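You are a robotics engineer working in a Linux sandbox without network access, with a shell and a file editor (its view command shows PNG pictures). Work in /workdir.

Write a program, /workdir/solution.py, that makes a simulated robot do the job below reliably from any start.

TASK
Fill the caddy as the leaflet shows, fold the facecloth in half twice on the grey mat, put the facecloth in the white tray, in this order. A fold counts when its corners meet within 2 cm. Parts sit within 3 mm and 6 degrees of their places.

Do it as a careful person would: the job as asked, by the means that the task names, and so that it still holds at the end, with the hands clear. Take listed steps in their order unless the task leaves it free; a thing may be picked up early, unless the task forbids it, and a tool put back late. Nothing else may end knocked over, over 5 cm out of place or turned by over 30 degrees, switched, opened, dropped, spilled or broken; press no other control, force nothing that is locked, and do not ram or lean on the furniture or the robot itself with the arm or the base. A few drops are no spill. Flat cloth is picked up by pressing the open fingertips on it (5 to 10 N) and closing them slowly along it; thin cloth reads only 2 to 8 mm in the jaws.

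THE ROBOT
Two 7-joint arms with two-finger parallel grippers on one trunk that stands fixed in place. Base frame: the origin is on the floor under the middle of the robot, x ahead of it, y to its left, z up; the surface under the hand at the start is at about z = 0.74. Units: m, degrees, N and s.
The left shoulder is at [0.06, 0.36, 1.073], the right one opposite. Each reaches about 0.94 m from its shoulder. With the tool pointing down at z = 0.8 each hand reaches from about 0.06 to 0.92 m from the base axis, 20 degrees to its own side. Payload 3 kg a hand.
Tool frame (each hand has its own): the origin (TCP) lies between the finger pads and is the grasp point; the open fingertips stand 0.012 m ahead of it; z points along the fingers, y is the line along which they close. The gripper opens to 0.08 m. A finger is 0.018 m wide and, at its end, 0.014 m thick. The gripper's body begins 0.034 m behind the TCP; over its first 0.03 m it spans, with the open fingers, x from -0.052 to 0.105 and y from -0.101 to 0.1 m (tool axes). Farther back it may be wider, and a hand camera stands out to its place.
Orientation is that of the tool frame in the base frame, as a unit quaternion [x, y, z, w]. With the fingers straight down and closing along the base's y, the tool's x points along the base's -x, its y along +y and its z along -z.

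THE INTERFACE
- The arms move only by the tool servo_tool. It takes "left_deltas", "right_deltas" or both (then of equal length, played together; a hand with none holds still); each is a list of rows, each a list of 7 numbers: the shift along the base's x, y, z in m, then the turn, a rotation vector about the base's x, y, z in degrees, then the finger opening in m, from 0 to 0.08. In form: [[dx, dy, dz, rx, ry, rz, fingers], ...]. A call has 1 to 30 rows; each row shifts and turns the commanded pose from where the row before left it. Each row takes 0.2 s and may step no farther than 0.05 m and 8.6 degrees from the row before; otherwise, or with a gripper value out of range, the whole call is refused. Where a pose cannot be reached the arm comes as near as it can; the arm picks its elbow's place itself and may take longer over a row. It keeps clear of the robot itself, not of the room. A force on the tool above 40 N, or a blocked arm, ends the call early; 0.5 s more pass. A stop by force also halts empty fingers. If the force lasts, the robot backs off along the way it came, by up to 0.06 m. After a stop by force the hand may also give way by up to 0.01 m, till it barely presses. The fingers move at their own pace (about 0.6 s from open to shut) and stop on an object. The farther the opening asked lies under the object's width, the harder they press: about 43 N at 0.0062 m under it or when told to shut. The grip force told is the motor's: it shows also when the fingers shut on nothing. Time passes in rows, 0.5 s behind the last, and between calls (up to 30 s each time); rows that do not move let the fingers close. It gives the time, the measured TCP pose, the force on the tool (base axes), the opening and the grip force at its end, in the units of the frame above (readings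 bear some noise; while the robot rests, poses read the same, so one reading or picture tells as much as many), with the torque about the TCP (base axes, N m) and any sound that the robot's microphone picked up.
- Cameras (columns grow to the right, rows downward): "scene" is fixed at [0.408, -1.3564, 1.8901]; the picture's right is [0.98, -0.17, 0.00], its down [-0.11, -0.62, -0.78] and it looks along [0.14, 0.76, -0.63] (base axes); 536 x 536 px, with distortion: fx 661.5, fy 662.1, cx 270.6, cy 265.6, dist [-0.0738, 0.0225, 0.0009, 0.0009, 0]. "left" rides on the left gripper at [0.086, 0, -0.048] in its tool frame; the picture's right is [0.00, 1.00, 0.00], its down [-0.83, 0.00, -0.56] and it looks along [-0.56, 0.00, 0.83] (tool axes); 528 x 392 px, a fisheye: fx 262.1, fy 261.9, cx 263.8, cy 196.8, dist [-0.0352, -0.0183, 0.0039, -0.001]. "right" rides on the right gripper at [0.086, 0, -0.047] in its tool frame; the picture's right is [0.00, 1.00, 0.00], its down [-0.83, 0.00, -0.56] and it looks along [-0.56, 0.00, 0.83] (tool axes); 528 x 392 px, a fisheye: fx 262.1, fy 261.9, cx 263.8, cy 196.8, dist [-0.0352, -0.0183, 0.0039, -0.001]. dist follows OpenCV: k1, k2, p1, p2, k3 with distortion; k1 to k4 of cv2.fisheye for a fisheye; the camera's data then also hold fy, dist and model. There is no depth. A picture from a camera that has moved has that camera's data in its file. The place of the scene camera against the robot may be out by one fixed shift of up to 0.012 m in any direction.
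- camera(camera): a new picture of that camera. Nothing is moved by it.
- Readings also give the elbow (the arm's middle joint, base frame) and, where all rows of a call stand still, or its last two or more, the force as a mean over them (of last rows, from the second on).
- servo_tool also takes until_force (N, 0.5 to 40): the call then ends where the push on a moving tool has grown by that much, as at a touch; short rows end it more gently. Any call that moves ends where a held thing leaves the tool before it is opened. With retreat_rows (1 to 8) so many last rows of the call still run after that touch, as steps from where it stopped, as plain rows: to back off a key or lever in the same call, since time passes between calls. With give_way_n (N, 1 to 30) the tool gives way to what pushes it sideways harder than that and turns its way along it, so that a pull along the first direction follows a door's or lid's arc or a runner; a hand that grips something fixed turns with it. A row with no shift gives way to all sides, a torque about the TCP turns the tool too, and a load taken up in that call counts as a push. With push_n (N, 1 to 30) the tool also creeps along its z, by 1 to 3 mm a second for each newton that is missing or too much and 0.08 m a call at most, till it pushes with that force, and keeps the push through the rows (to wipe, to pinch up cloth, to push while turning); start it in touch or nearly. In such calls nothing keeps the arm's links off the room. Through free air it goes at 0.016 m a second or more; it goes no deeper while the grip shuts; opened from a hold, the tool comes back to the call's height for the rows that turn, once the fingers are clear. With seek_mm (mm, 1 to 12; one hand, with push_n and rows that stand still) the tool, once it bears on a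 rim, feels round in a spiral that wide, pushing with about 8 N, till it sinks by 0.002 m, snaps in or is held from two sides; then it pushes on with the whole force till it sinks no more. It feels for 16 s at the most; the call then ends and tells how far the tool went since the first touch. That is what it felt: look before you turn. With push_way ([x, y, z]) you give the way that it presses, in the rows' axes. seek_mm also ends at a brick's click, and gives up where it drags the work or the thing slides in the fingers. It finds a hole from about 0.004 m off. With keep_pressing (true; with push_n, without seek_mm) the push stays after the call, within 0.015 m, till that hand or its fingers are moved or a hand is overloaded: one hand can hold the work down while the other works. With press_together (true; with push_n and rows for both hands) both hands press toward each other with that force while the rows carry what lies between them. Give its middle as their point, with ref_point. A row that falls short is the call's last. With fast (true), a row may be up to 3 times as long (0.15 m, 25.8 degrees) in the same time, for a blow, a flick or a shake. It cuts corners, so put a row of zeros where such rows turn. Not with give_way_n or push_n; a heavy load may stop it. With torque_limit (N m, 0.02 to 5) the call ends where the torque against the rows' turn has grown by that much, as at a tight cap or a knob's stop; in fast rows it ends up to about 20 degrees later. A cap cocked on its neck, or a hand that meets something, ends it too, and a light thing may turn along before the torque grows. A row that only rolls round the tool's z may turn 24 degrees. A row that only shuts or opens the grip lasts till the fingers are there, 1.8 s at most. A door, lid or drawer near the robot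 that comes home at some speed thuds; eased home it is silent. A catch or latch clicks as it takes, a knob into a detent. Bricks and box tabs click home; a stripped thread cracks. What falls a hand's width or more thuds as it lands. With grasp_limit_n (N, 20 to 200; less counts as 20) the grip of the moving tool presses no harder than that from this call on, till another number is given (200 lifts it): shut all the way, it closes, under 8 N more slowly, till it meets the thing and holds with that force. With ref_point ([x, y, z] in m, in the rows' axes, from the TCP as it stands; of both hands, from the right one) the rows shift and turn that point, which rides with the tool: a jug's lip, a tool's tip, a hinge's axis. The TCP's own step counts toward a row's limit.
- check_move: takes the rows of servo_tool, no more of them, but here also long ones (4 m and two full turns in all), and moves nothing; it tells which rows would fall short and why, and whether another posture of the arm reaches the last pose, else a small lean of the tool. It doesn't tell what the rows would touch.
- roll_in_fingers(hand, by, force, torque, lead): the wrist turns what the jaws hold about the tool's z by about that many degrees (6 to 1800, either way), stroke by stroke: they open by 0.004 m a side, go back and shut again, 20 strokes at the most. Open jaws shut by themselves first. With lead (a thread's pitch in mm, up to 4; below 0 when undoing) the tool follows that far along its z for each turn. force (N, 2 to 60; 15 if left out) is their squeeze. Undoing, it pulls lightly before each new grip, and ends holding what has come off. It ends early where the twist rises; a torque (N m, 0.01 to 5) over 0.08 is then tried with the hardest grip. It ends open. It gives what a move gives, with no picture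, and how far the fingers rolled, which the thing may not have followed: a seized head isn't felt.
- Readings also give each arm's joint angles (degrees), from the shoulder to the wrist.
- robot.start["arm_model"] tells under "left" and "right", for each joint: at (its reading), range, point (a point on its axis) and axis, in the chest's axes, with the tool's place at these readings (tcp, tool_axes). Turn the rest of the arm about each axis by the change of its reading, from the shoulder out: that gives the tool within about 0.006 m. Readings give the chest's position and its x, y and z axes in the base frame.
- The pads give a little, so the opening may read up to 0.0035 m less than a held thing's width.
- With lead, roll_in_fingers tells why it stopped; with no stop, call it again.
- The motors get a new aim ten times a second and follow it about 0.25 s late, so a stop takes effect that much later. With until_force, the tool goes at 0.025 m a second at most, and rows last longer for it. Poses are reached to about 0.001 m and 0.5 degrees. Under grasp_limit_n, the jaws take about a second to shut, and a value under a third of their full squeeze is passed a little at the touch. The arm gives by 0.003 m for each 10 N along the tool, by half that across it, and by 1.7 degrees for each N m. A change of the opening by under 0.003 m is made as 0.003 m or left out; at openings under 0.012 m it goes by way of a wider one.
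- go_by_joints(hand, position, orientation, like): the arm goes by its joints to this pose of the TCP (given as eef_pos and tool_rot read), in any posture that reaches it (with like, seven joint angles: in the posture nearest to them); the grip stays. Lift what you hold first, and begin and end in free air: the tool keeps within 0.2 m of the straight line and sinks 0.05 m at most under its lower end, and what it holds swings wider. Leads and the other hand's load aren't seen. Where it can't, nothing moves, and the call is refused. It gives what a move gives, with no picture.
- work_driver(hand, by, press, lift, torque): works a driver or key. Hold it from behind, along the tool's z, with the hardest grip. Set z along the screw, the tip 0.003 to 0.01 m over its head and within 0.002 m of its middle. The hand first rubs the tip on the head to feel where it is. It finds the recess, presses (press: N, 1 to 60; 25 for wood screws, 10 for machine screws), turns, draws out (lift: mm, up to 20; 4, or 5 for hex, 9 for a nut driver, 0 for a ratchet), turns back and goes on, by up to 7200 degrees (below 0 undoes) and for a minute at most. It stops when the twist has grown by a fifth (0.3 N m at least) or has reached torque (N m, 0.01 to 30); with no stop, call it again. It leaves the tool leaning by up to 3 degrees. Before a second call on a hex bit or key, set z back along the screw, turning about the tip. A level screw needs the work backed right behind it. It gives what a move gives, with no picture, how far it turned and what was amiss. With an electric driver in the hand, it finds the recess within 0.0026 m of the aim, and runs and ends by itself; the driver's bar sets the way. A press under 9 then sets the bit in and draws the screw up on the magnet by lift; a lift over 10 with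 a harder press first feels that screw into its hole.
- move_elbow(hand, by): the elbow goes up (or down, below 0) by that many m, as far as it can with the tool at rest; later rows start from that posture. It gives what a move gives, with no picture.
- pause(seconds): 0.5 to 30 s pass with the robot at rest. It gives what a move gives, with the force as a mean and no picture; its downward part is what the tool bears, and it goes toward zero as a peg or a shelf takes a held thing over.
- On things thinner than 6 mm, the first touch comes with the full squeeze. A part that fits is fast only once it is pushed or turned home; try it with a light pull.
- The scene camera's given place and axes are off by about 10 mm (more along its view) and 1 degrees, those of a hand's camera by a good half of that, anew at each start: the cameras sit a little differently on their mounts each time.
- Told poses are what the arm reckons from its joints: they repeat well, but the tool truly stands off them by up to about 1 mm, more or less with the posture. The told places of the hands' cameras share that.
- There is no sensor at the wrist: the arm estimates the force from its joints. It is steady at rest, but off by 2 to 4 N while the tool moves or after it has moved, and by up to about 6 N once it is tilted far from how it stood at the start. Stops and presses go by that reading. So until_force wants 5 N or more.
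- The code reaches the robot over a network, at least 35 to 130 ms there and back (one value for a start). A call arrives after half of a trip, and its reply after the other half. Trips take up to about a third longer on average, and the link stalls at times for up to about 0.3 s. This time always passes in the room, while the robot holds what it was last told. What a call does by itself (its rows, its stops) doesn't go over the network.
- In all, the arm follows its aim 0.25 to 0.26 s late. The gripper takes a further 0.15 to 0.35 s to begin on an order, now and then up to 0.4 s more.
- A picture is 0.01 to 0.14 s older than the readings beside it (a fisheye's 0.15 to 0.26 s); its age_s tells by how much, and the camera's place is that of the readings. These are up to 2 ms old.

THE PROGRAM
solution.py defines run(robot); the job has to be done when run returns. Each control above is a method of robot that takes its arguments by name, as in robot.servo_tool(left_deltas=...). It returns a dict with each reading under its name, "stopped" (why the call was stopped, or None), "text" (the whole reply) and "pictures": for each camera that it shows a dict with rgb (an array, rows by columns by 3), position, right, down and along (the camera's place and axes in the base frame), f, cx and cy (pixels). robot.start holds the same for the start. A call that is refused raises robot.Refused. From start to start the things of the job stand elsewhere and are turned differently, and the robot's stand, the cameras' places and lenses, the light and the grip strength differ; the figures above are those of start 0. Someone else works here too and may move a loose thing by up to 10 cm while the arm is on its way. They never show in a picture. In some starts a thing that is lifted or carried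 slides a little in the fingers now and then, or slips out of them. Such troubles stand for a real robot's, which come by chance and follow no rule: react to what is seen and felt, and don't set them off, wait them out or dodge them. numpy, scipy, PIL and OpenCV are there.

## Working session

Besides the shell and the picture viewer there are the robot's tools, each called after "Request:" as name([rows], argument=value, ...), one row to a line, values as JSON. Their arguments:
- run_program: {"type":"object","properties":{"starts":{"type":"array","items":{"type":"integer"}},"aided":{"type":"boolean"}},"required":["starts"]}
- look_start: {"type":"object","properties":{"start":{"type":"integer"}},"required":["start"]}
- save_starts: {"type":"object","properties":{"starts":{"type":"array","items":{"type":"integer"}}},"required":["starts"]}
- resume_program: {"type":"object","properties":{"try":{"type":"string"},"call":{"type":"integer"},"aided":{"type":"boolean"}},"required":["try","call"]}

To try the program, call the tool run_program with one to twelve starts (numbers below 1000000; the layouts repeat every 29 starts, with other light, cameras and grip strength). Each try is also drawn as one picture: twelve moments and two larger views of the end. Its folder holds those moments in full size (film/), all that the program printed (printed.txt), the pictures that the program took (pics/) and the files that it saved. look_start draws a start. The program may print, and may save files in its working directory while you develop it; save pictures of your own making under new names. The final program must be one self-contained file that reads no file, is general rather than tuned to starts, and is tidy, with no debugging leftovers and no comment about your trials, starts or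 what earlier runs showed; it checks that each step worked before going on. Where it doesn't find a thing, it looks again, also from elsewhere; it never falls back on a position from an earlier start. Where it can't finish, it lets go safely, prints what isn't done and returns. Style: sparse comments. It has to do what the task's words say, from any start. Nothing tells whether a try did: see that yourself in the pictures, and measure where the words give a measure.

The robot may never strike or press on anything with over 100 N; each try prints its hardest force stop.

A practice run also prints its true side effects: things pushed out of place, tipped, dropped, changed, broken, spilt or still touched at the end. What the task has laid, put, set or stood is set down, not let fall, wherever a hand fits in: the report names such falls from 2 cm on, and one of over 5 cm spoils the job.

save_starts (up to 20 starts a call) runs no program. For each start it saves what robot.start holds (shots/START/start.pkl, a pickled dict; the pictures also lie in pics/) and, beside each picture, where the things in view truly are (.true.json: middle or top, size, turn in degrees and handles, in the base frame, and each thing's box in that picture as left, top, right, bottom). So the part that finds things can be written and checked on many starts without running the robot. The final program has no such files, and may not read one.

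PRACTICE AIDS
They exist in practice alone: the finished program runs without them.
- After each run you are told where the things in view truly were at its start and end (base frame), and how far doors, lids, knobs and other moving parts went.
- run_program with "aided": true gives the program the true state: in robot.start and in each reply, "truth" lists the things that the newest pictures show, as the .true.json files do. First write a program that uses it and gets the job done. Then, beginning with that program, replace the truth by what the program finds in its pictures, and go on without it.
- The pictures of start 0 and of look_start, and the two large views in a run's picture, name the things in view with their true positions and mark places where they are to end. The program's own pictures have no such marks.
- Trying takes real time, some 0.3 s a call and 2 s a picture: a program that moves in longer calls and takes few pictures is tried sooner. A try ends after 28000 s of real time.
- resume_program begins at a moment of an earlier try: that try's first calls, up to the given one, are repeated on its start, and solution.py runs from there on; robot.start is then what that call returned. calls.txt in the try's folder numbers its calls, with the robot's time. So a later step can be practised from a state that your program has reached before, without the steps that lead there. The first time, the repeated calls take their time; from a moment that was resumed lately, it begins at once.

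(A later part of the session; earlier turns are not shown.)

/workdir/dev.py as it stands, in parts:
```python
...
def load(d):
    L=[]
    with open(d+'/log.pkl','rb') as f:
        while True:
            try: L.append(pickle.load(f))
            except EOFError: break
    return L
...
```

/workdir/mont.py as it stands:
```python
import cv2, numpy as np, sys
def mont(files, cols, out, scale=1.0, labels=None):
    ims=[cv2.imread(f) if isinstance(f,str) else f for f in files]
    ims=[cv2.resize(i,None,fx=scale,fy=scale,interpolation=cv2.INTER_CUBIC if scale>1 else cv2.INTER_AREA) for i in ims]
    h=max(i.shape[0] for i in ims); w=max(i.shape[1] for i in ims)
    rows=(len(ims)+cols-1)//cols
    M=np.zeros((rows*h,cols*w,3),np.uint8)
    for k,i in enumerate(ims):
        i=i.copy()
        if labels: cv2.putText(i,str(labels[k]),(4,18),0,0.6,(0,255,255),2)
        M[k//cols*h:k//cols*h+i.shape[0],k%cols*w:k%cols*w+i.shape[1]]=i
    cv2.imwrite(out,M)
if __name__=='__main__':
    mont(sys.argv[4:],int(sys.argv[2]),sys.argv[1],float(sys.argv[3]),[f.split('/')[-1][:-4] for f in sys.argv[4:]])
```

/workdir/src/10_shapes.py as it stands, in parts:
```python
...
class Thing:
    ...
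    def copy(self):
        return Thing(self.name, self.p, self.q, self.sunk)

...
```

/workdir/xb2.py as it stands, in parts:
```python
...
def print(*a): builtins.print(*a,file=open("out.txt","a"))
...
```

```bash
cd /workdir; ls runs/020_start*; for d in runs/0[0-3]*; do if grep -q "## top2" $d/out.txt 2>/dev/null; then echo "$d $(grep -m1 VAR $d/out.txt | cut -c1-60) | $(grep '## top2 ' $d/out.txt | head -1 | cut -c9-120)"; fi; done | cut -c6-190 | head -90
```

```text
calls.txt
film
film.png
log.pkl
out.txt
pics
printed.txt
solution.py
014_start20 VAR (0.05, 0.02, 0, 0.08) | [[773, 79], [775, 50], [794, 36], [785, 72]] top 0.775 open 0.31 | pairs [[12.0, -7.0], [19.0, -14.0]] max 48
014_start22 VAR (0.05, 0.015, 20, 0.06) | [[726, -5], [724, -21], [749, -39], [730, -8]] top 0.78 open 0.28 | pairs [[4.0, -3.0], [25.0, -18.0]] max 41
014_start5 VAR (0.06, 0.025, 10, 0.06) | [[723, 91], [724, 76], [752, 58], [727, 91]] top 0.777 open 0.3 | pairs [[4.0, 0.0], [28.0, -18.0]] max 44
014_start7 VAR (0.06, 0.015, 20, 0.07) | [[731, -122], [730, -140], [751, -157], [737, -125]] top 0.784 open 0.27 | pairs [[6.0, -3.0], [21.0, -17.0]] ma
015_start0 VAR ('m', (0.06, -0.03, 0.01, 0.03), 0) | [[716, -9], [686, -19], [698, -14], [722, -11]] top 0.782 open 0.26 | pairs [[6.0, -2.0], [12.0, 5.0]] max 37
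015_start1 VAR ('e', (0.045, 0.01, 0.02), 0) | [[725, -194], [722, -175], [734, -180], [723, -214]] top 0.777 open 0.29 | pairs [[-2.0, -20.0], [12.0, -5.0]] m
015_start2 VAR ('m', (0.05, 0, 0.012, 0.05), 90) | [[719, 38], [717, 47], [744, 24], [717, 30]] top 0.778 open 0.29 | pairs [[-2.0, -8.0], [27.0, -23.0]] max 35
015_start22 VAR ('m', (0.06, 0.03, 0.01, 0.03), 0) | [[758, -43], [748, -32], [770, -55], [739, -38]] top 0.78 open 0.28 | pairs [[-19.0, 5.0], [22.0, -23.0]] max 35
015_start25 VAR ('e', (0.05, 0.025, 0.02), 90) | [[723, -267], [729, -239], [734, -243], [721, -283]] top 0.776 open 0.29 | pairs [[-2.0, -16.0], [5.0, -4.0]] ma
016_start0 VAR ((0.002, 0.014), (0.05, 0.0, 0.004, 20), ((0.03, -0.012) | [[635, 38], [734, -188], [706, -208], [719, -178]] top 0.796 open 0.38 | pairs [[84.0, -216.0], [-28.0, -20.0]]
016_start1 VAR ((0, 0.016), (0.055, 0.02, 0.004, 0), ((0.012, -0.03), 9 | [[715, -83], [741, -182], [710, -204], [717, -98]] top 0.791 open 0.31 | pairs [[2.0, -15.0], [-31.0, -22.0]] m
016_start2 VAR ((-0.003, 0.019), (0.055, 0.035, 0.01, 20), ((0.022, -0. | [[718, -7], [741, -128], [710, -152], [720, -37]] top 0.785 open 0.3 | pairs [[2.0, -30.0], [-31.0, -24.0]] max
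016_start24 VAR ((0.0, 0.016), (0.05, 0.02, 0.01, 20), ((0, 0), 0, 0.07, | [[742, -243], [743, -231], [714, -253], [732, -251]] top 0.78 open 0.3 | pairs [[-10.0, -8.0], [-29.0, -22.0]]
016_start25 VAR ((-0.005, 0.021), (0.05, 0.02, 0.01, 0), ((0, 0), 45, 0. | [[719, -117], [743, -229], [712, -253], [724, -153]] top 0.792 open 0.27 | pairs [[5.0, -36.0], [-31.0, -24.0]
017_start0 VAR ((45, (0.003, 0.003)), (0.055, -0.012, 0.005, 60, 0.03)) | [[697, -150], [680, -156], [646, -158], [693, -157]] top 0.78 open 0.28 | pairs [[-4.0, -7.0], [-34.0, -2.0]] m
017_start1 VAR ((60, (0.0, 0.003)), (0.055, 0.015, 0.003, 60, 0.03)) | [[702, -155], [694, -148], [665, -168], [697, -155]] top 0.777 open 0.29 | pairs [[-5.0, 0.0], [-29.0, -20.0]] m
017_start2 VAR ((60, (0.003, 0.005)), (0.055, 0, 0.005, 60, 0.03)) | [[655, -91], [639, -92], [621, -116], [673, -94]] top 0.783 open 0.29 | pairs [[18.0, -3.0], [-18.0, -24.0]] max
017_start24 VAR ((45, (0.003, 0.005)), (0.055, 0, 0.005, 45, 0.03)) | [[695, -191], [675, -193], [653, -212], [685, -199]] top 0.778 open 0.29 | pairs [[-10.0, -8.0], [-22.0, -19.0]]
018_start0 VAR ('left', 0.055, 0, 0.012, 5) | [[731, -24], [725, 37], [757, 16], [733, 3]] top 0.784 open 0.3 | pairs [[2.0, 27.0], [32.0, -21.0]] max 61
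018_start1 VAR ('left', 0.06, 0.015, 0.015, 3) | [[729, -18], [717, 56], [743, 42], [724, 26]] top 0.79 open 0.29 | pairs [[-5.0, 44.0], [26.0, -14.0]] max 75
018_start2 VAR ('right', 0.06, 0.015, 0.015, 3) | [[741, -111], [741, -16], [755, -32], [763, -73]] top 0.793 open 0.31 | pairs [[22.0, 38.0], [14.0, -16.0]] max 
018_start24 VAR ('right', 0.055, 0, 0.012, 5) | [[723, -237], [718, -172], [732, -182], [735, -206]] top 0.788 open 0.31 | pairs [[12.0, 31.0], [14.0, -10.0]] m
019_start0 VAR (0, 60) flip2 (0.05, 0.01, 0.01, 0) | [[656, -133], [778, -202], [791, -206], [685, -63]] top 0.807 open 0.25 | pairs [[29.0, 70.0], [13.0, -4.0]] max
019_start1 VAR (-45, 60) flip2 (0.05, 0.03, 0.01, 0) | [[620, -155], [765, -249], [779, -251], [711, -223]] top 0.806 open 0.25 | pairs [[91.0, -68.0], [14.0, -2.0]] m
019_start2 VAR (60, 60) hang2 (0.055, 0, 0.005, 60) | [[647, 94], [625, 62], [681, 65], [668, 84]] top 0.806 open 0.19 | pairs [[21.0, -10.0], [56.0, 3.0]] max 56
019_start22 VAR (45, 45) hang2 (0.055, 0.025, 0.005, 85) | [[773, 7], [740, -7], [765, -20], [774, -20]] top 0.79 open 0.29 | pairs [[1.0, -27.0], [25.0, -13.0]] max 36
019_start24 VAR (80, 80) hang2 (0.055, 0, 0.005, 85) | [[746, 77], [712, -203], [761, -221], [761, 69]] top 0.776 open 0.34 | pairs [[15.0, -8.0], [49.0, -18.0]] max 2
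019_start25 VAR (0, 0) flip2 (0.055, -0.01, 0.012, 0) | [[696, -179], [720, -300], [731, -303], [722, -196]] top 0.795 open 0.25 | pairs [[26.0, -17.0], [11.0, -3.0]] m
022_start0 VAR (0, 0.032, 0.007, 0.015) | [[776, -17], [721, -193], [736, -197], [716, -198]] top 0.783 open 0.38 | pairs [[-60.0, -181.0], [15.0, -4.0]] 
022_start1 VAR (0, 0.038, 0.007, 0.02) | [[777, -14], [721, -194], [735, -196], [716, -196]] top 0.782 open 0.37 | pairs [[-61.0, -182.0], [14.0, -2.0]] 
022_start2 VAR (0, 0.045, 0.007, 0.015, 0, 0.792, 0.06) | [[780, 16], [723, -133], [737, -136], [717, -154]] top 0.787 open 0.37 | pairs [[-63.0, -170.0], [14.0, -3.0]] m
022_start22 VAR (0, 0.045, -0.004, 0.015, 10) | [[721, 95], [723, -207], [731, -210], [725, 91]] top 0.76 open 0.54 | pairs [[4.0, -4.0], [8.0, -3.0]] max 305
022_start24 VAR (0, 0.034, -0.002, 0.02, 12) | [[779, -60], [730, -242], [738, -240], [721, -249]] top 0.783 open 0.36 | pairs [[-58.0, -189.0], [8.0, 2.0]] ma
022_start25 VAR (1, 0.045, 0.009, 0.015) | [[721, -264], [720, -251], [733, -253], [721, -279]] top 0.779 open 0.28 | pairs [[0.0, -15.0], [13.0, -2.0]] ma
023_start0 VAR (0.044, 0.012, 0.015, 0.784, 1) | [[732, -169], [725, -188], [733, -194], [736, -201]] top 0.785 open 0.29 | pairs [[4.0, -32.0], [8.0, -6.0]] max
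023_start1 VAR (0.044, 0.012, 0.015, 0.784, 1) | [[736, -112], [720, -191], [734, -194], [739, -109]] top 0.796 open 0.28 | pairs [[3.0, 3.0], [14.0, -3.0]] max 
023_start2 VAR (0.044, 0.012, 0.015, 0.784, 1) | [[731, -133], [721, -141], [734, -144], [733, -155]] top 0.782 open 0.29 | pairs [[2.0, -22.0], [13.0, -3.0]] ma
023_start22 VAR (0.04, 0.013, 0.02, 0.784, 1) | [[766, -6], [728, -188], [737, -191], [728, -89]] top 0.796 open 0.37 | pairs [[-38.0, -83.0], [9.0, -3.0]] max 
023_start24 VAR (0.04, 0.013, 0.02, 0.784, 1) | [[780, -36], [729, -239], [738, -242], [732, -176]] top 0.794 open 0.38 | pairs [[-48.0, -140.0], [9.0, -3.0]] m
023_start25 VAR (0.044, 0.012, 0.015, 0.779, 0) | [[737, -166], [722, -241], [735, -244], [744, -166]] top 0.793 open 0.28 | pairs [[7.0, 0.0], [13.0, -3.0]] max 
024_start0 VAR (0.06, -0.03, 0.003) | [[678, 16], [711, -3], [730, -22], [683, 18]] top 0.781 open 0.29 | pairs [[5.0, 2.0], [19.0, -19.0]] max 64
024_start1 VAR (0.06, -0.045, 0.003) | [[677, 16], [681, -10], [692, -13], [690, 12]] top 0.779 open 0.29 | pairs [[13.0, -4.0], [11.0, -3.0]] max 33
024_start2 VAR (0.05, -0.04, 0.003) | [[689, 61], [701, 45], [717, 31], [701, 61]] top 0.78 open 0.28 | pairs [[12.0, 0.0], [16.0, -14.0]] max 41
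024_start22 VAR (0.07, -0.04, 0.003) | [[650, 22], [658, -14], [671, -16], [667, 19]] top 0.784 open 0.29 | pairs [[17.0, -3.0], [13.0, -2.0]] max 43
024_start24 VAR (0.06, -0.03, 0.01, 0.03) | [[691, -47], [712, -45], [728, -58], [700, -57]] top 0.782 open 0.29 | pairs [[9.0, -10.0], [16.0, -13.0]] max 3
024_start25 VAR (0.06, -0.055, 0.003, 0.02) | [[664, -27], [678, -37], [690, -53], [677, -23]] top 0.775 open 0.3 | pairs [[13.0, 4.0], [12.0, -16.0]] max 37
025_start0 VAR (0.06, -0.045, 0.017) | [[687, 9], [678, 10], [671, 7], [711, -11]] top 0.786 open 0.27 | pairs [[24.0, -20.0], [-7.0, -3.0]] max 44
025_start1 VAR (0.06, -0.045, 0.017) | [[640, 28], [688, 14], [675, -4], [659, 14]] top 0.779 open 0.29 | pairs [[19.0, -14.0], [-13.0, -18.0]] max 50
025_start2 VAR (0.06, -0.045, 0.017) | [[672, 60], [675, 69], [682, 26], [688, 37]] top 0.786 open 0.27 | pairs [[16.0, -23.0], [7.0, -43.0]] max 44
025_start22 VAR (0.06, -0.053, 0.017) | [[695, 10], [664, 25], [670, -19], [703, -15]] top 0.779 open 0.28 | pairs [[8.0, -25.0], [6.0, -44.0]] max 56
025_start24 VAR (0.06, -0.053, 0.017) | [[648, -35], [639, -45], [666, -34], [660, -40]] top 0.795 open 0.26 | pairs [[12.0, -5.0], [27.0, 11.0]] max 29
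025_start25 VAR (0.06, -0.053, 0.017) | [[668, -30], [661, -34], [683, -79], [681, -48]] top 0.796 open 0.28 | pairs [[13.0, -18.0], [22.0, -45.0]] max 
026_start0 VAR ((0.08, 0.003, 0.006), (0.08, 0, 0.006)) | [[720, -1], [727, -12], [742, -39], [718, -1]] top 0.784 open 0.28 | pairs [[-2.0, 0.0], [15.0, -27.0]] max 45
026_start1 VAR ((0.08, 0.003, 0.009), (0.08, 0, 0.01)) | [[731, -11], [743, -16], [739, -31], [735, -22]] top 0.783 open 0.27 | pairs [[4.0, -11.0], [-4.0, -15.0]] max 2
026_start2 VAR ((0.08, 0.003, 0.012), (0.07, 0, 0.008)) | [[731, 43], [722, 7], [735, 13], [727, 32]] top 0.783 open 0.26 | pairs [[-4.0, -11.0], [13.0, 6.0]] max 37
026_start22 VAR ((0.08, 0.006, 0.012), (0.08, -0.012, 0.008)) | [[730, -9], [678, -53], [709, -41], [735, -25]] top 0.789 open 0.24 | pairs [[5.0, -16.0], [31.0, 12.0]] max 68
026_start24 VAR ((0.07, 0.003, 0.01), (0.07, -0.012, 0.008)) | [[715, -47], [724, -68], [741, -82], [719, -66]] top 0.782 open 0.28 | pairs [[4.0, -19.0], [17.0, -14.0]] max 4
026_start25 VAR ((0.08, 0.003, 0.01, 35, 0.785), (0.08, 0, 0.006, 35, 0. | [[729, -62], [730, -76], [749, -83], [727, -62]] top 0.786 open 0.25 | pairs [[-2.0, 0.0], [19.0, -7.0]] max 3
027_start0 VAR ((0.055, 0.003, 0.006), (0.06, -0.045, 0.012)) | [[694, -24], [690, -6], [743, -43], [711, -36]] top 0.777 open 0.32 | pairs [[17.0, -12.0], [53.0, -37.0]] max 6
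027_start1 VAR ((0.08, 0.005, 0.008), (0.07, -0.045, 0.012)) | [[650, -2], [678, 23], [685, -10], [716, -37]] top 0.782 open 0.31 | pairs [[66.0, -35.0], [7.0, -33.0]] max 75
027_start24 VAR ((0.055, 0.002, 0.005), (0.06, 0, 0.01)) | [[696, -90], [699, -73], [726, -121], [697, -98]] top 0.781 open 0.29 | pairs [[1.0, -8.0], [27.0, -48.0]] max 5
027_start25 VAR ((0.08, 0.006, 0.009), (0.07, -0.045, 0.004)) | [[644, -51], [703, -63], [725, -117], [699, -89]] top 0.778 open 0.33 | pairs [[55.0, -38.0], [22.0, -54.0]] max
028_start0 VAR (0.05, 0, 70) | [[778, -71], [719, -225], [733, -228], [704, -198]] top 0.794 open 0.34 | pairs [[-74.0, -127.0], [14.0, -3.0]] 
028_start1 VAR (0.05, 0.025, 70) | [[778, -15], [722, -227], [733, -230], [703, -252]] top 0.783 open 0.39 | pairs [[-75.0, -237.0], [11.0, -3.0]] 
028_start22 VAR (0.04, 0.035, 45) | [[706, -276], [706, -228], [719, -233], [692, -290]] top 0.786 open 0.29 | pairs [[-14.0, -14.0], [13.0, -5.0]] 
028_start24 VAR (0.05, 0, 30) | [[767, -117], [721, -275], [734, -279], [701, -261]] top 0.793 open 0.33 | pairs [[-66.0, -144.0], [13.0, -4.0]]
030_start0 VAR ((7, 0.038, 0.004, 0.01),) | [[716, -225], [718, -222], [732, -226], [723, -241]] top 0.79 open 0.28 | pairs [[7.0, -16.0], [14.0, -4.0]] max
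030_start1 VAR ((7, 0.03, 0.004, 0.01),) | [[720, 73], [718, -228], [730, -232], [726, 68]] top 0.76 open 0.55 | pairs [[6.0, -5.0], [12.0, -4.0]] max 305
030_start2 VAR ((7, 0.024, 0.004, 0.01),) | [[719, 129], [719, -170], [733, -174], [729, 125]] top 0.759 open 0.55 | pairs [[10.0, -4.0], [14.0, -4.0]] max 
030_start22 VAR ((9, 0.03, 0.005, 0.0, 0.006, 0),) | [[719, 74], [722, -226], [732, -230], [725, 69]] top 0.766 open 0.53 | pairs [[6.0, -5.0], [10.0, -4.0]] max 304
030_start24 VAR ((7, 0.03, 0.004, 0.022),) | [[722, -264], [723, -269], [734, -273], [725, -283]] top 0.779 open 0.28 | pairs [[3.0, -19.0], [11.0, -4.0]] ma
030_start25 VAR ((9, 0.038, 0.004, 0.0, 0.006, 0),) | [[721, -276], [721, -271], [732, -274], [724, -294]] top 0.778 open 0.29 | pairs [[3.0, -18.0], [11.0, -3.0]] ma
031_start0 VAR ((8, 0.04, 0.004, 0.01), 0.028) | [[712, -224], [724, -208], [734, -212], [697, -265]] top 0.778 open 0.29 | pairs [[-15.0, -41.0], [10.0, -4.0]] 
031_start1 VAR ((8, 0.04, 0.004, 0.01), 0.036) | [[721, 82], [719, -218], [732, -222], [726, 79]] top 0.76 open 0.55 | pairs [[5.0, -3.0], [13.0, -4.0]] max 304
031_start2 VAR ((8, 0.04, 0.004, 0.035), 0.028) | [[718, 133], [717, -169], [731, -172], [726, 129]] top 0.76 open 0.55 | pairs [[8.0, -4.0], [14.0, -3.0]] max 30
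031_start22 VAR ((8, 0.04, 0.004, 0.035), 0.036) | [[729, 77], [721, -218], [732, -222], [728, 71]] top 0.76 open 0.53 | pairs [[-1.0, -6.0], [11.0, -4.0]] max 299
031_start24 VAR ((8, 0.04, 0.004, 0.02), 0.044) | [[729, -244], [723, -259], [734, -263], [733, -260]] top 0.777 open 0.3 | pairs [[4.0, -16.0], [11.0, -4.0]] max
031_start25 VAR ((8, 0.04, 0.004, -0.01), 0.028) | [[718, -256], [722, -262], [729, -265], [717, -295]] top 0.783 open 0.29 | pairs [[-1.0, -39.0], [7.0, -3.0]] ma
033_start0 VAR ('far', 0.05, 13, 0.75, -80) | 
036_start0 VAR ((7, 0.032, 0.004, 0.04), 0.028, 1) (0.02, 0.036, 1) | [[727, -195], [717, -231], [727, -235], [728, -221]] top 0.785 open 0.29 | pairs [[1.0, -26.0], [10.0, -4.0]] ma
036_start12 VAR ((7, 0.032, 0.004, 0.02), 0.028, 1) (0.035, 0.036, 1) | [[727, -193], [720, -208], [731, -212], [730, -215]] top 0.78 open 0.29 | pairs [[3.0, -22.0], [11.0, -4.0]] max
036_start16 VAR ((7, 0.032, 0.004, 0.04), 0.024, 0) (0.02, 0.036, 0) | [[718, 85], [717, -217], [733, -221], [726, 80]] top 0.76 open 0.55 | pairs [[8.0, -5.0], [16.0, -4.0]] max 306
036_start19 VAR ((7, 0.028, 0.004, 0.05), 0.024, 1) (0.035, 0.036, 0) | [[727, -296], [725, -311], [736, -314], [730, -314]] top 0.785 open 0.28 | pairs [[3.0, -18.0], [11.0, -3.0]] ma
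036_start24 VAR ((7, 0.028, 0.004, 0.03), 0.02, 0) (0.02, 0.032, 1) | [[726, -243], [721, -261], [734, -265], [731, -265]] top 0.778 open 0.29 | pairs [[5.0, -22.0], [13.0, -4.0]] ma
036_start25 VAR ((7, 0.036, 0.004, 0.03), 0.032, 1) (0.05, 0.036, 1) | [[727, -249], [720, -269], [731, -272], [728, -268]] top 0.784 open 0.3 | pairs [[1.0, -19.0], [11.0, -3.0]] max
```

```bash
cd /workdir; grep -H "left the tool" runs/0[0-3]*/out.txt | cut -c6-200 | sed 's/out.txt//; s/stopped in row//; s/the held thing.*//' | awk '{print}' | cut -c1-170 | head -50
```

```text
011_start2/:STOP  6 (right hand): 
011_start21/:STOP  22 (right hand): 
011_start25/:STOP  4 (right hand): 
012_start2/:STOP  5 (right hand): 
012_start2/:STOP  4 (right hand): 
012_start2/:STOP  3 (left hand): 
012_start22/:STOP  3 (left hand): 
012_start22/:STOP  3 (right hand): 
014_start7/:15.7  l [ 0.714 -0.064  0.756] e[ 0.9 -0.5  1.3] F[1.0, 0.5, 1.5] op0.0135 g0.3 r [ 0.715 -0.335  0.756] e[1.  0.7 0.6] F[-0.6, -0.5, 3.4] op0.0132 g0.9  7 (l
017_start0/:12.6  l [0.676 0.048 0.756] e[ 1.4 -0.9  0.6] F[-1.7, 1.0, 3.9] op0.0061 g5.0 r [ 0.706 -0.216  0.757] e[1.6 0.2 0.5] F[-2.0, 1.7, 2.9] op0.0061 g9.0  8 (left
017_start1/:12.4  l [0.738 0.048 0.756] e[ 1.1 -0.4  0.8] F[-0.5, 0.6, 2.3] op0.0057 g5.9 r [ 0.7   -0.213  0.756] e[0.2 0.4 0.7] F[-0.8, -0.9, 3.1] op0.006 g8.2  8 (left
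019_start1/:41.5  r [0.713 0.038 0.762] e[ 0.8 -0.2  1. ] F[-2.1, -0.9, 4.2] op0.0218 g1.4  5 (right hand): 
019_start2/:15.4  l [0.703 0.109 0.756] e[ 0.7 -0.8  0.8] F[0.3, 1.8, 2.1] op0.012 g1.0 r [ 0.694 -0.155  0.756] e[1.1 0.8 0.7] F[0.3, -0.3, 2.0] op0.014 g0.8  7 (left ha
022_start24/:45.0  r [0.675 0.027 0.758] e[ 0.7  0.9 -0.7] F[-1.3, 0.0, 3.5] op0.012 g1.8  6 (right hand): 
023_start1/:12.8  l [0.741 0.049 0.756] e[ 1.  -0.3  0.7] F[-0.3, 0.1, 2.5] op0.0059 g6.1 r [ 0.702 -0.213  0.756] e[0.9 0.  0.5] F[-0.9, -0.5, 3.2] op0.0059 g8.8  8 (lef
024_start1/:12.4  l [0.74  0.049 0.756] e[ 1.2 -0.5  0.5] F[-1.0, 1.2, 2.6] op0.0077 g0.7 r [ 0.702 -0.213  0.756] e[0.8 0.4 0.8] F[-0.6, -0.3, 2.7] op0.0063 g7.6  8 (lef
025_start0/:13.5  l [0.678 0.048 0.756] e[ 2.1 -0.2  0.8] F[-0.4, -0.2, 1.8] op0.014 g0.1 r [ 0.711 -0.215  0.757] e[0.9 0.5 0.5] F[-3.0, 0.2, 2.9] op0.0122 g0.7  7 (righ
025_start24/:11.5  l [0.705 0.002 0.758] e[ 1.  -0.5  0.4] F[0.0, 0.4, 3.0] op0.0114 g0.1 r [ 0.73  -0.26   0.756] e[0.3 0.3 1. ] F[-2.2, -1.6, 2.0] op0.0117 g1.4  7 (rig
026_start1/:14.4  l [0.74  0.049 0.756] e[ 0.8 -0.7  0.3] F[-0.7, -0.5, 1.3] op0.0085 g9.1 r [ 0.704 -0.215  0.756] e[1.5 0.4 0.9] F[-0.3, 0.0, 4.0] op0.0071 g9.5  10 (ri
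026_start24/:44.4  r [ 0.627 -0.089  0.759] e[1.4 0.3 1.9] F[-1.1, -0.2, 3.5] op0.0205 g1.3  8 (right hand): 
027_start0/:72.0  r [ 0.601 -0.048  0.76 ] e[ 1.3 -0.1  0.8] F[-0.7, -0.5, 4.5] op0.022 g0.7  7 (right hand): 
028_start1/:44.1  r [0.68  0.057 0.759] e[1.8 0.4 1.5] F[-0.8, -2.0, 3.6] op0.0232 g0.7  5 (right hand): 
028_start24/:45.9  r [0.657 0.007 0.759] e[0.9 0.5 0.9] F[-1.0, -0.8, 4.4] op0.0237 g0.7  5 (right hand): 
030_start0/:13.1  l [0.677 0.048 0.756] e[ 1.3 -0.7  0.4] F[-1.1, 0.1, 4.4] op0.0054 g9.2 r [ 0.708 -0.216  0.757] e[ 0.3 -0.1  0.5] F[-1.6, 0.6, 3.7] op0.005 g15.3  10 (
030_start2/:45.5  r [ 0.666 -0.021  0.868] e[ -0.9  65.6 -25.5] F[-0.7, 1.0, -0.5] op0.0 g28.4  8 (right hand): 
031_start0/:18.0  l [0.677 0.048 0.756] e[ 1.3 -0.5  0.8] F[0.2, -0.1, 2.9] op0.0079 g1.9 r [ 0.709 -0.217  0.757] e[0.6 0.9 0.9] F[-3.2, 1.3, 1.4] op0.0108 g1.5  9 (left
031_start0/:81.5  r [ 0.661 -0.15   0.767] e[1.7 0.3 0.2] F[-2.0, 1.2, 5.2] op0.0338 g1.4  6 (right hand): 
031_start2/:13.1  l [0.703 0.109 0.756] e[ 1.  -0.7  0.5] F[-2.4, 0.8, 2.8] op0.0101 g0.3 r [ 0.694 -0.155  0.756] e[0.4 0.8 0.5] F[-0.8, -0.5, 4.2] op0.0098 g1.4  9 (rig
031_start22/:73.5  r [0.696 0.037 0.811] e[ -2.8   3.2 -27.5] F[-2.5, -1.9, -0.4] op0.0 g19.9  3 (right hand): 
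```

```bash
cd /workdir; cat > t13.py <<'E'
import pickle,sys,cv2,numpy as np
from mont import mont
ims=[]
for d,tags in (('036_start12',('top1','top2')),('036_start24',('top2',)),('030_start0',('top2',))):
    L=pickle.load(open(f'runs/{d}/log.pkl','rb')); print([l['tag'] for l in L])
    for l in L:
        if l['tag'] in tags: ims.append(cv2.rotate(l['pic']['rgb'][...,::-1].copy(),cv2.ROTATE_180))
mont(ims,2,'v/a.png')
E
python3 t13.py
```

```text
['top1', '2touch', '2pinched', '2down', 'open', 'top2', 'x', '3touch', '3hang', '3down', 'open', 'top3']
['top1', '2touch', '2pinched', '2down', 'top2', 'x', '3touch', '3hang', '3down', 'open', 'top3']
['top1', '2touch', '2pinched', '2hang', '2down', '2open', 'top2']
```

View /workdir/v/a.png

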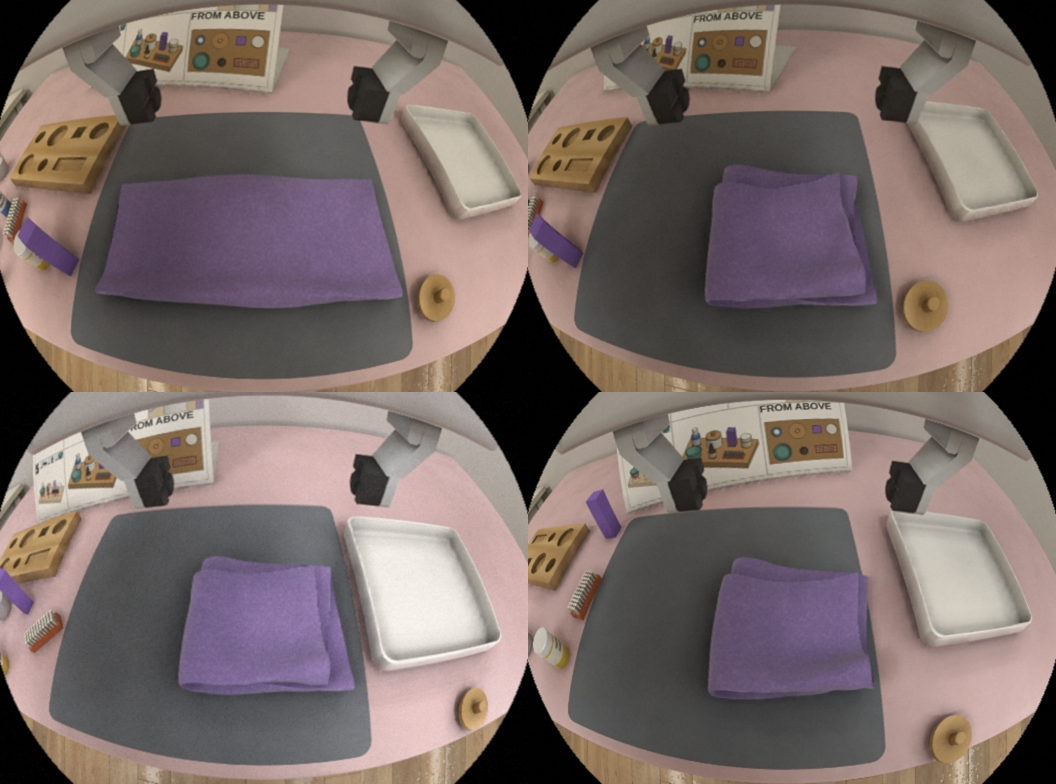

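```bash
cd /workdir; ls; ls src; wc -l src/*.py; cat mk.sh; cat tail.py; cat src/00* 2>/dev/null; cat src/10_shapes.py
```

```text
__pycache__
ba.py
ba2.py
cam.py
col.py
corr0L.npy
crop.py
dev.py
mk.sh
mont.py
pics
runs
shots
show.py
showm.py
sideview.py
sm.py
sol_keep.py
solution.py
src
src_old1
start0
sv.py
sv2.py
sv3.py
t.py
t1.py
t10.py
t11.py
t12.py
t13.py
t2.py
t3.py
t4.py
t5.py
t6.py
t7.py
t8.py
t9.py
tab.py
tail.py
tr.py
trace.py
tv.py
tv2.py
v
x1.py
x2.py
x3.py
x4.py
x5.py
x6.py
x7.py
x8.py
x9.py
xb2.py
xbase.py
xcloth.py
xkey.py
xo.py
xs.py
xs0.py
10_shapes.py
20_vision.py
25_search.py
30_arms.py
40_plan.py
45_bench.py
50_caddy.py
90_run.py
  148 src/10_shapes.py
  219 src/20_vision.py
  114 src/25_search.py
  108 src/30_arms.py
  103 src/40_plan.py
  163 src/45_bench.py
  258 src/50_caddy.py
    9 src/90_run.py
 1122 total
#!/bin/sh
cd /workdir; cat src/*.py "$@" tail.py > solution.py; python3 -m py_compile solution.py


import pickle, inspect, traceback
np.set_printoptions(precision=1,suppress=True,linewidth=200)
_LOG=[]; _T=[0.0]; _B=[None]
def trace(*a):
    with open('out.txt','a') as f: print(f'{_T[0]:.1f}',*[round(float(x),3) if isinstance(x,(float,np.floating)) else x for x in a],file=f)
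class _Spy:
    def __init__(s,r): s.r=r; s.start=r.start; s.st=r.start; s.n=0
    def __getattr__(s,name):
        def call(**k):
            a=getattr(s.r,name)(**k); s.n+=1; st=[f.function for f in inspect.stack(0)[1:8]]
            who=next((f for f in st if f not in('look','move','go','travel','shift','view_from','views_round','<listcomp>','<dictcomp>')),'')
            if name=='camera':
                b=_B[0]; fr=[f.frame.f_locals for f in inspect.stack(0)[1:8]]; th=next((f['thing'].name for f in fr if isinstance(f.get('thing'),Thing)),'')
                _LOG.append(dict(tag=who,thing=th,n=s.n,cam=k['camera'],pic=a['pictures'][k['camera']],st={u:v for u,v in s.st.items() if u not in('pictures','truth')},truth=a.get('truth'),
                   eye={h:(e.error,e.table) for h,e in b.arms.eyes.items()},things={n:(t.p,t.q.as_quat()) for n,t in b.things.items() if n in b.found},hold=None))
                with open('log.pkl','ab') as f: pickle.dump(_LOG[-1],f)
                trace('  pic',len(_LOG)-1,'call',s.n,who,th)
            elif 'time' in a:
                s.st=a; _T[0]=a['time']
                if name!='servo_tool' or a['stopped'] and 'until_force' not in k or 'push_n' in k:
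                    trace('  call',s.n,who,*[f"{h[0]} {a[h+'_eef_pos']} F{a[h+'_contact_force']} op{a[h+'_opening']} g{a[h+'_grip_force']}" for h in HANDS if h+'_deltas' in k],(a['stopped'] or '')[:60])
            return a
        return call
_init=Bench.__init__
def _i(s,*a): _B[0]=s; _init(s,*a)
Bench.__init__=_i
_run=run
def run(robot):
    try: _run(_Spy(robot))
    except Exception: trace(traceback.format_exc()); print(traceback.format_exc()[-300:])
"""Fill the manicure caddy, fold the facecloth twice on the mat and lay it in the tray."""
from typing import NamedTuple

import cv2
import numpy as np
from scipy.optimize import least_squares
from scipy.spatial.transform import Rotation as Rot

TABLE = 0.74
HANDS = ('left', 'right')
SIDE = {'left': 1, 'right': -1}
UP = np.array([0.0, 0.0, 1.0])

# Mean and spread of log(R/G), log(B/G) and log brightness, relative to the table top.
COLOURS = {
    'pink': ((0.0, 0.0, -0.15), (0.04, 0.04, 0.45)),
    'white': ((-0.13, -0.03, 0.0), (0.04, 0.045, 0.45)),
    'grey': ((-0.19, 0.045, -0.6), (0.045, 0.04, 0.35)),
    'cloth': ((0.02, 0.33, -0.7), (0.05, 0.08, 0.45)),
    'violet': ((0.12, 0.56, -0.6), (0.07, 0.09, 0.6)),
    'blue': ((-0.48, 0.31, -0.55), (0.14, 0.08, 0.45)),
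    'teal': ((-0.58, -0.05, -0.8), (0.16, 0.07, 0.6)),
    'wood': ((0.06, -0.39, -0.55), (0.05, 0.08, 0.5)),
    'yellow': ((0.04, -0.8, -0.6), (0.06, 0.2, 0.45)),
    'red': ((0.5, -0.39, -0.95), (0.08, 0.1, 0.45)),
    'amber': ((0.29, -0.28, -1.25), (0.08, 0.16, 0.35)),
    'black': ((-0.1, -0.03, -1.8), (0.12, 0.1, 0.4)),
}

# Pockets in the caddy's frame: u, v, size, depth (mm).
POCKETS = {
    'bottle': (-85, 32, 30.7, 12), 'jar': (-22, 30, 50.8, 12), 'block': (40, 32, (25.8, 25.8), 16),
    'tub': (88, 32, 36.7, 12), 'bowl': (-75, -34, 46.4, 9), 'dropper': (-10, -36, 25.7, 12),
    'brush': (62, -34, (70.9, 25), 6),
}

# Convex pieces from the foot up: surface, z0, z1, size and, if it tapers, size at z1 (mm; a pair is a box).
SHAPES = {
    'bottle': [('blue', 1.1, 18.5, 29.9), ('white', 18.5, 45.3, 29.9), ('blue', 45.3, 55.4, 29.9),
               ('blue', 55.4, 62.6, 29.9, 19.2), ('white', 62.6, 83.6, 19.2), ('white', 83.6, 85.5, 19.2, 16)],
    'jar': [('glass', 0.2, 49.7, 49.7), ('cotton', 3, 31.7, 41.1), ('light', 31.7, 31.7, 41.1)],
    'block': [('violet', 0.8, 84.1, (25, 25)), ('top', 84.1, 84.1, (25, 25))],
    'tub': [('yellow', 0.7, 15.4, 36), ('white', 15.4, 37.4, 36.6), ('yellow', 37.4, 39.8, 36),
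            ('white', 39.8, 50.6, 37.2), ('top', 50.6, 50.6, 37.2)],
    'bowl': [('glaze', 2.9, 14.3, 44.8), ('glaze', 14.3, 33.5, 44.8, 56), ('teal', 33.5, 33.5, 56),
             ('top', 35.5, 35.5, 52.3)],
    'dropper': [('amber', 2.3, 15.1, 25.3), ('label', 15.1, 35.1, 25.3), ('amber', 35.1, 43.8, 25.5, 15.5),
                ('black', 43.8, 53.6, 15.5), ('black', 53.6, 68.3, 9.4)],
    'brush': [('red', 0.5, 12.3, (69.7, 23.4)), ('tufts', 12.3, 24, (64, 19))],
    'lid': [('wood', 0, 6.9, 43), ('wood', 6.9, 12.7, 51.8), ('top', 12.7, 12.7, 51.8), ('wood', 12.7, 25.7, 13.9),
            ('top', 25.7, 25.7, 13.9)],
    'caddy': [('wood', 1.8, 23.1, (235.2, 134.7))]
    + [('dark', 23.1, 23.1, size, size, (u, v)) for u, v, size, _ in POCKETS.values()],
    'mat': [('grey', 0, 0, (339.4, 359.1, 15))],
    'tray': [('white', 0, 30, (184, 184, 15), (199, 199, 15))],
}


def unit(v):
    return np.asarray(v, float) / np.linalg.norm(v)


def at(p, z):
    return np.array([p[0], p[1], z])


def spin(degrees):
    return Rot.from_euler('z', degrees, degrees=True)


def heading(degrees):
    return np.array([np.cos(np.radians(degrees)), np.sin(np.radians(degrees))])


def bearing(v):
    return np.degrees(np.arctan2(v[1], v[0]))


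def wrap(angle, period=360):
    return (angle + period / 2) % period - period / 2


def section(size):
    """Outline of a circle, a box or a box with rounded corners, in mm."""
    if np.isscalar(size):
        return heading(np.arange(0, 360, 7.5)).T * size / 2
    radius = size[2] if len(size) > 2 else 0
    half = np.array(size[:2]) / 2 - radius
    arcs = [half * sign + radius * heading(90 * k + np.linspace(0, 90, 5 if radius else 1)).T
            for k, sign in enumerate([(1, 1), (-1, 1), (-1, -1), (1, -1)])]
    return np.vstack(arcs)


class Piece:
    def __init__(self, surface, z0, z1, size0, size1=None, middle=(0, 0)):
        self.surface = surface
        self.rings = np.array([np.c_[section(s) + middle, np.full(len(section(s)), z)]
                               for s, z in ((size0, z0), (size1 or size0, z1))]) / 1000


class Thing:
    """A rigid thing: its pieces, the middle of its foot, its attitude and how deep it is sunk in a pocket."""

    def __init__(self, name, p=(0, 0, TABLE), q=None, sunk=0.0):
        self.name, self.sunk = name, sunk
        self.pieces = [Piece(*row) for row in SHAPES[name]]
        self.p = np.array(p, float)
        self.q = Rot.identity() if q is None else q
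        self.corners = np.vstack([piece.rings.reshape(-1, 3) for piece in self.pieces])
        self.height = self.corners[:, 2].max()
        self.radius = np.hypot(*self.corners[:, :2].T).max()
        size = SHAPES[name][0][3]
        self.period = 0 if np.isscalar(size) else 90 if size[0] == size[1] else 180
        self.support = 0.0

    def world(self, points):
        return points @ self.q.as_matrix().T + self.p

    def copy(self):
        return Thing(self.name, self.p, self.q, self.sunk)

    def exposed(self, piece):
        """The corners of a piece above the pocket's rim, with more points along long edges, which a lens bends."""
        rings = np.maximum(piece.rings, [-1, -1, self.sunk])
        following = np.roll(rings, -1, axis=1)
        count = int(np.linalg.norm(following - rings, axis=2).max() / 0.015) + 1
        return np.vstack([(rings + (following - rings) * k / count).reshape(-1, 3) for k in range(count)])

    def points(self):
        return self.world(self.corners)

    def place(self, middle, q):
        self.p, self.q = middle - q.apply(UP) * self.height / 2, q

    def take_pose(self, other):
        self.p, self.q, self.sunk, self.support = other.p, other.q, other.sunk, other.support

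    @property
    def middle(self):
        return self.p + self.q.apply(UP) * self.height / 2

    @property
    def yaw(self):
        return bearing(self.q.apply([1, 0, 0]))

    @property
    def tilt(self):
        return np.degrees(np.arccos(np.clip(self.q.apply(UP)[2], -1, 1)))
```

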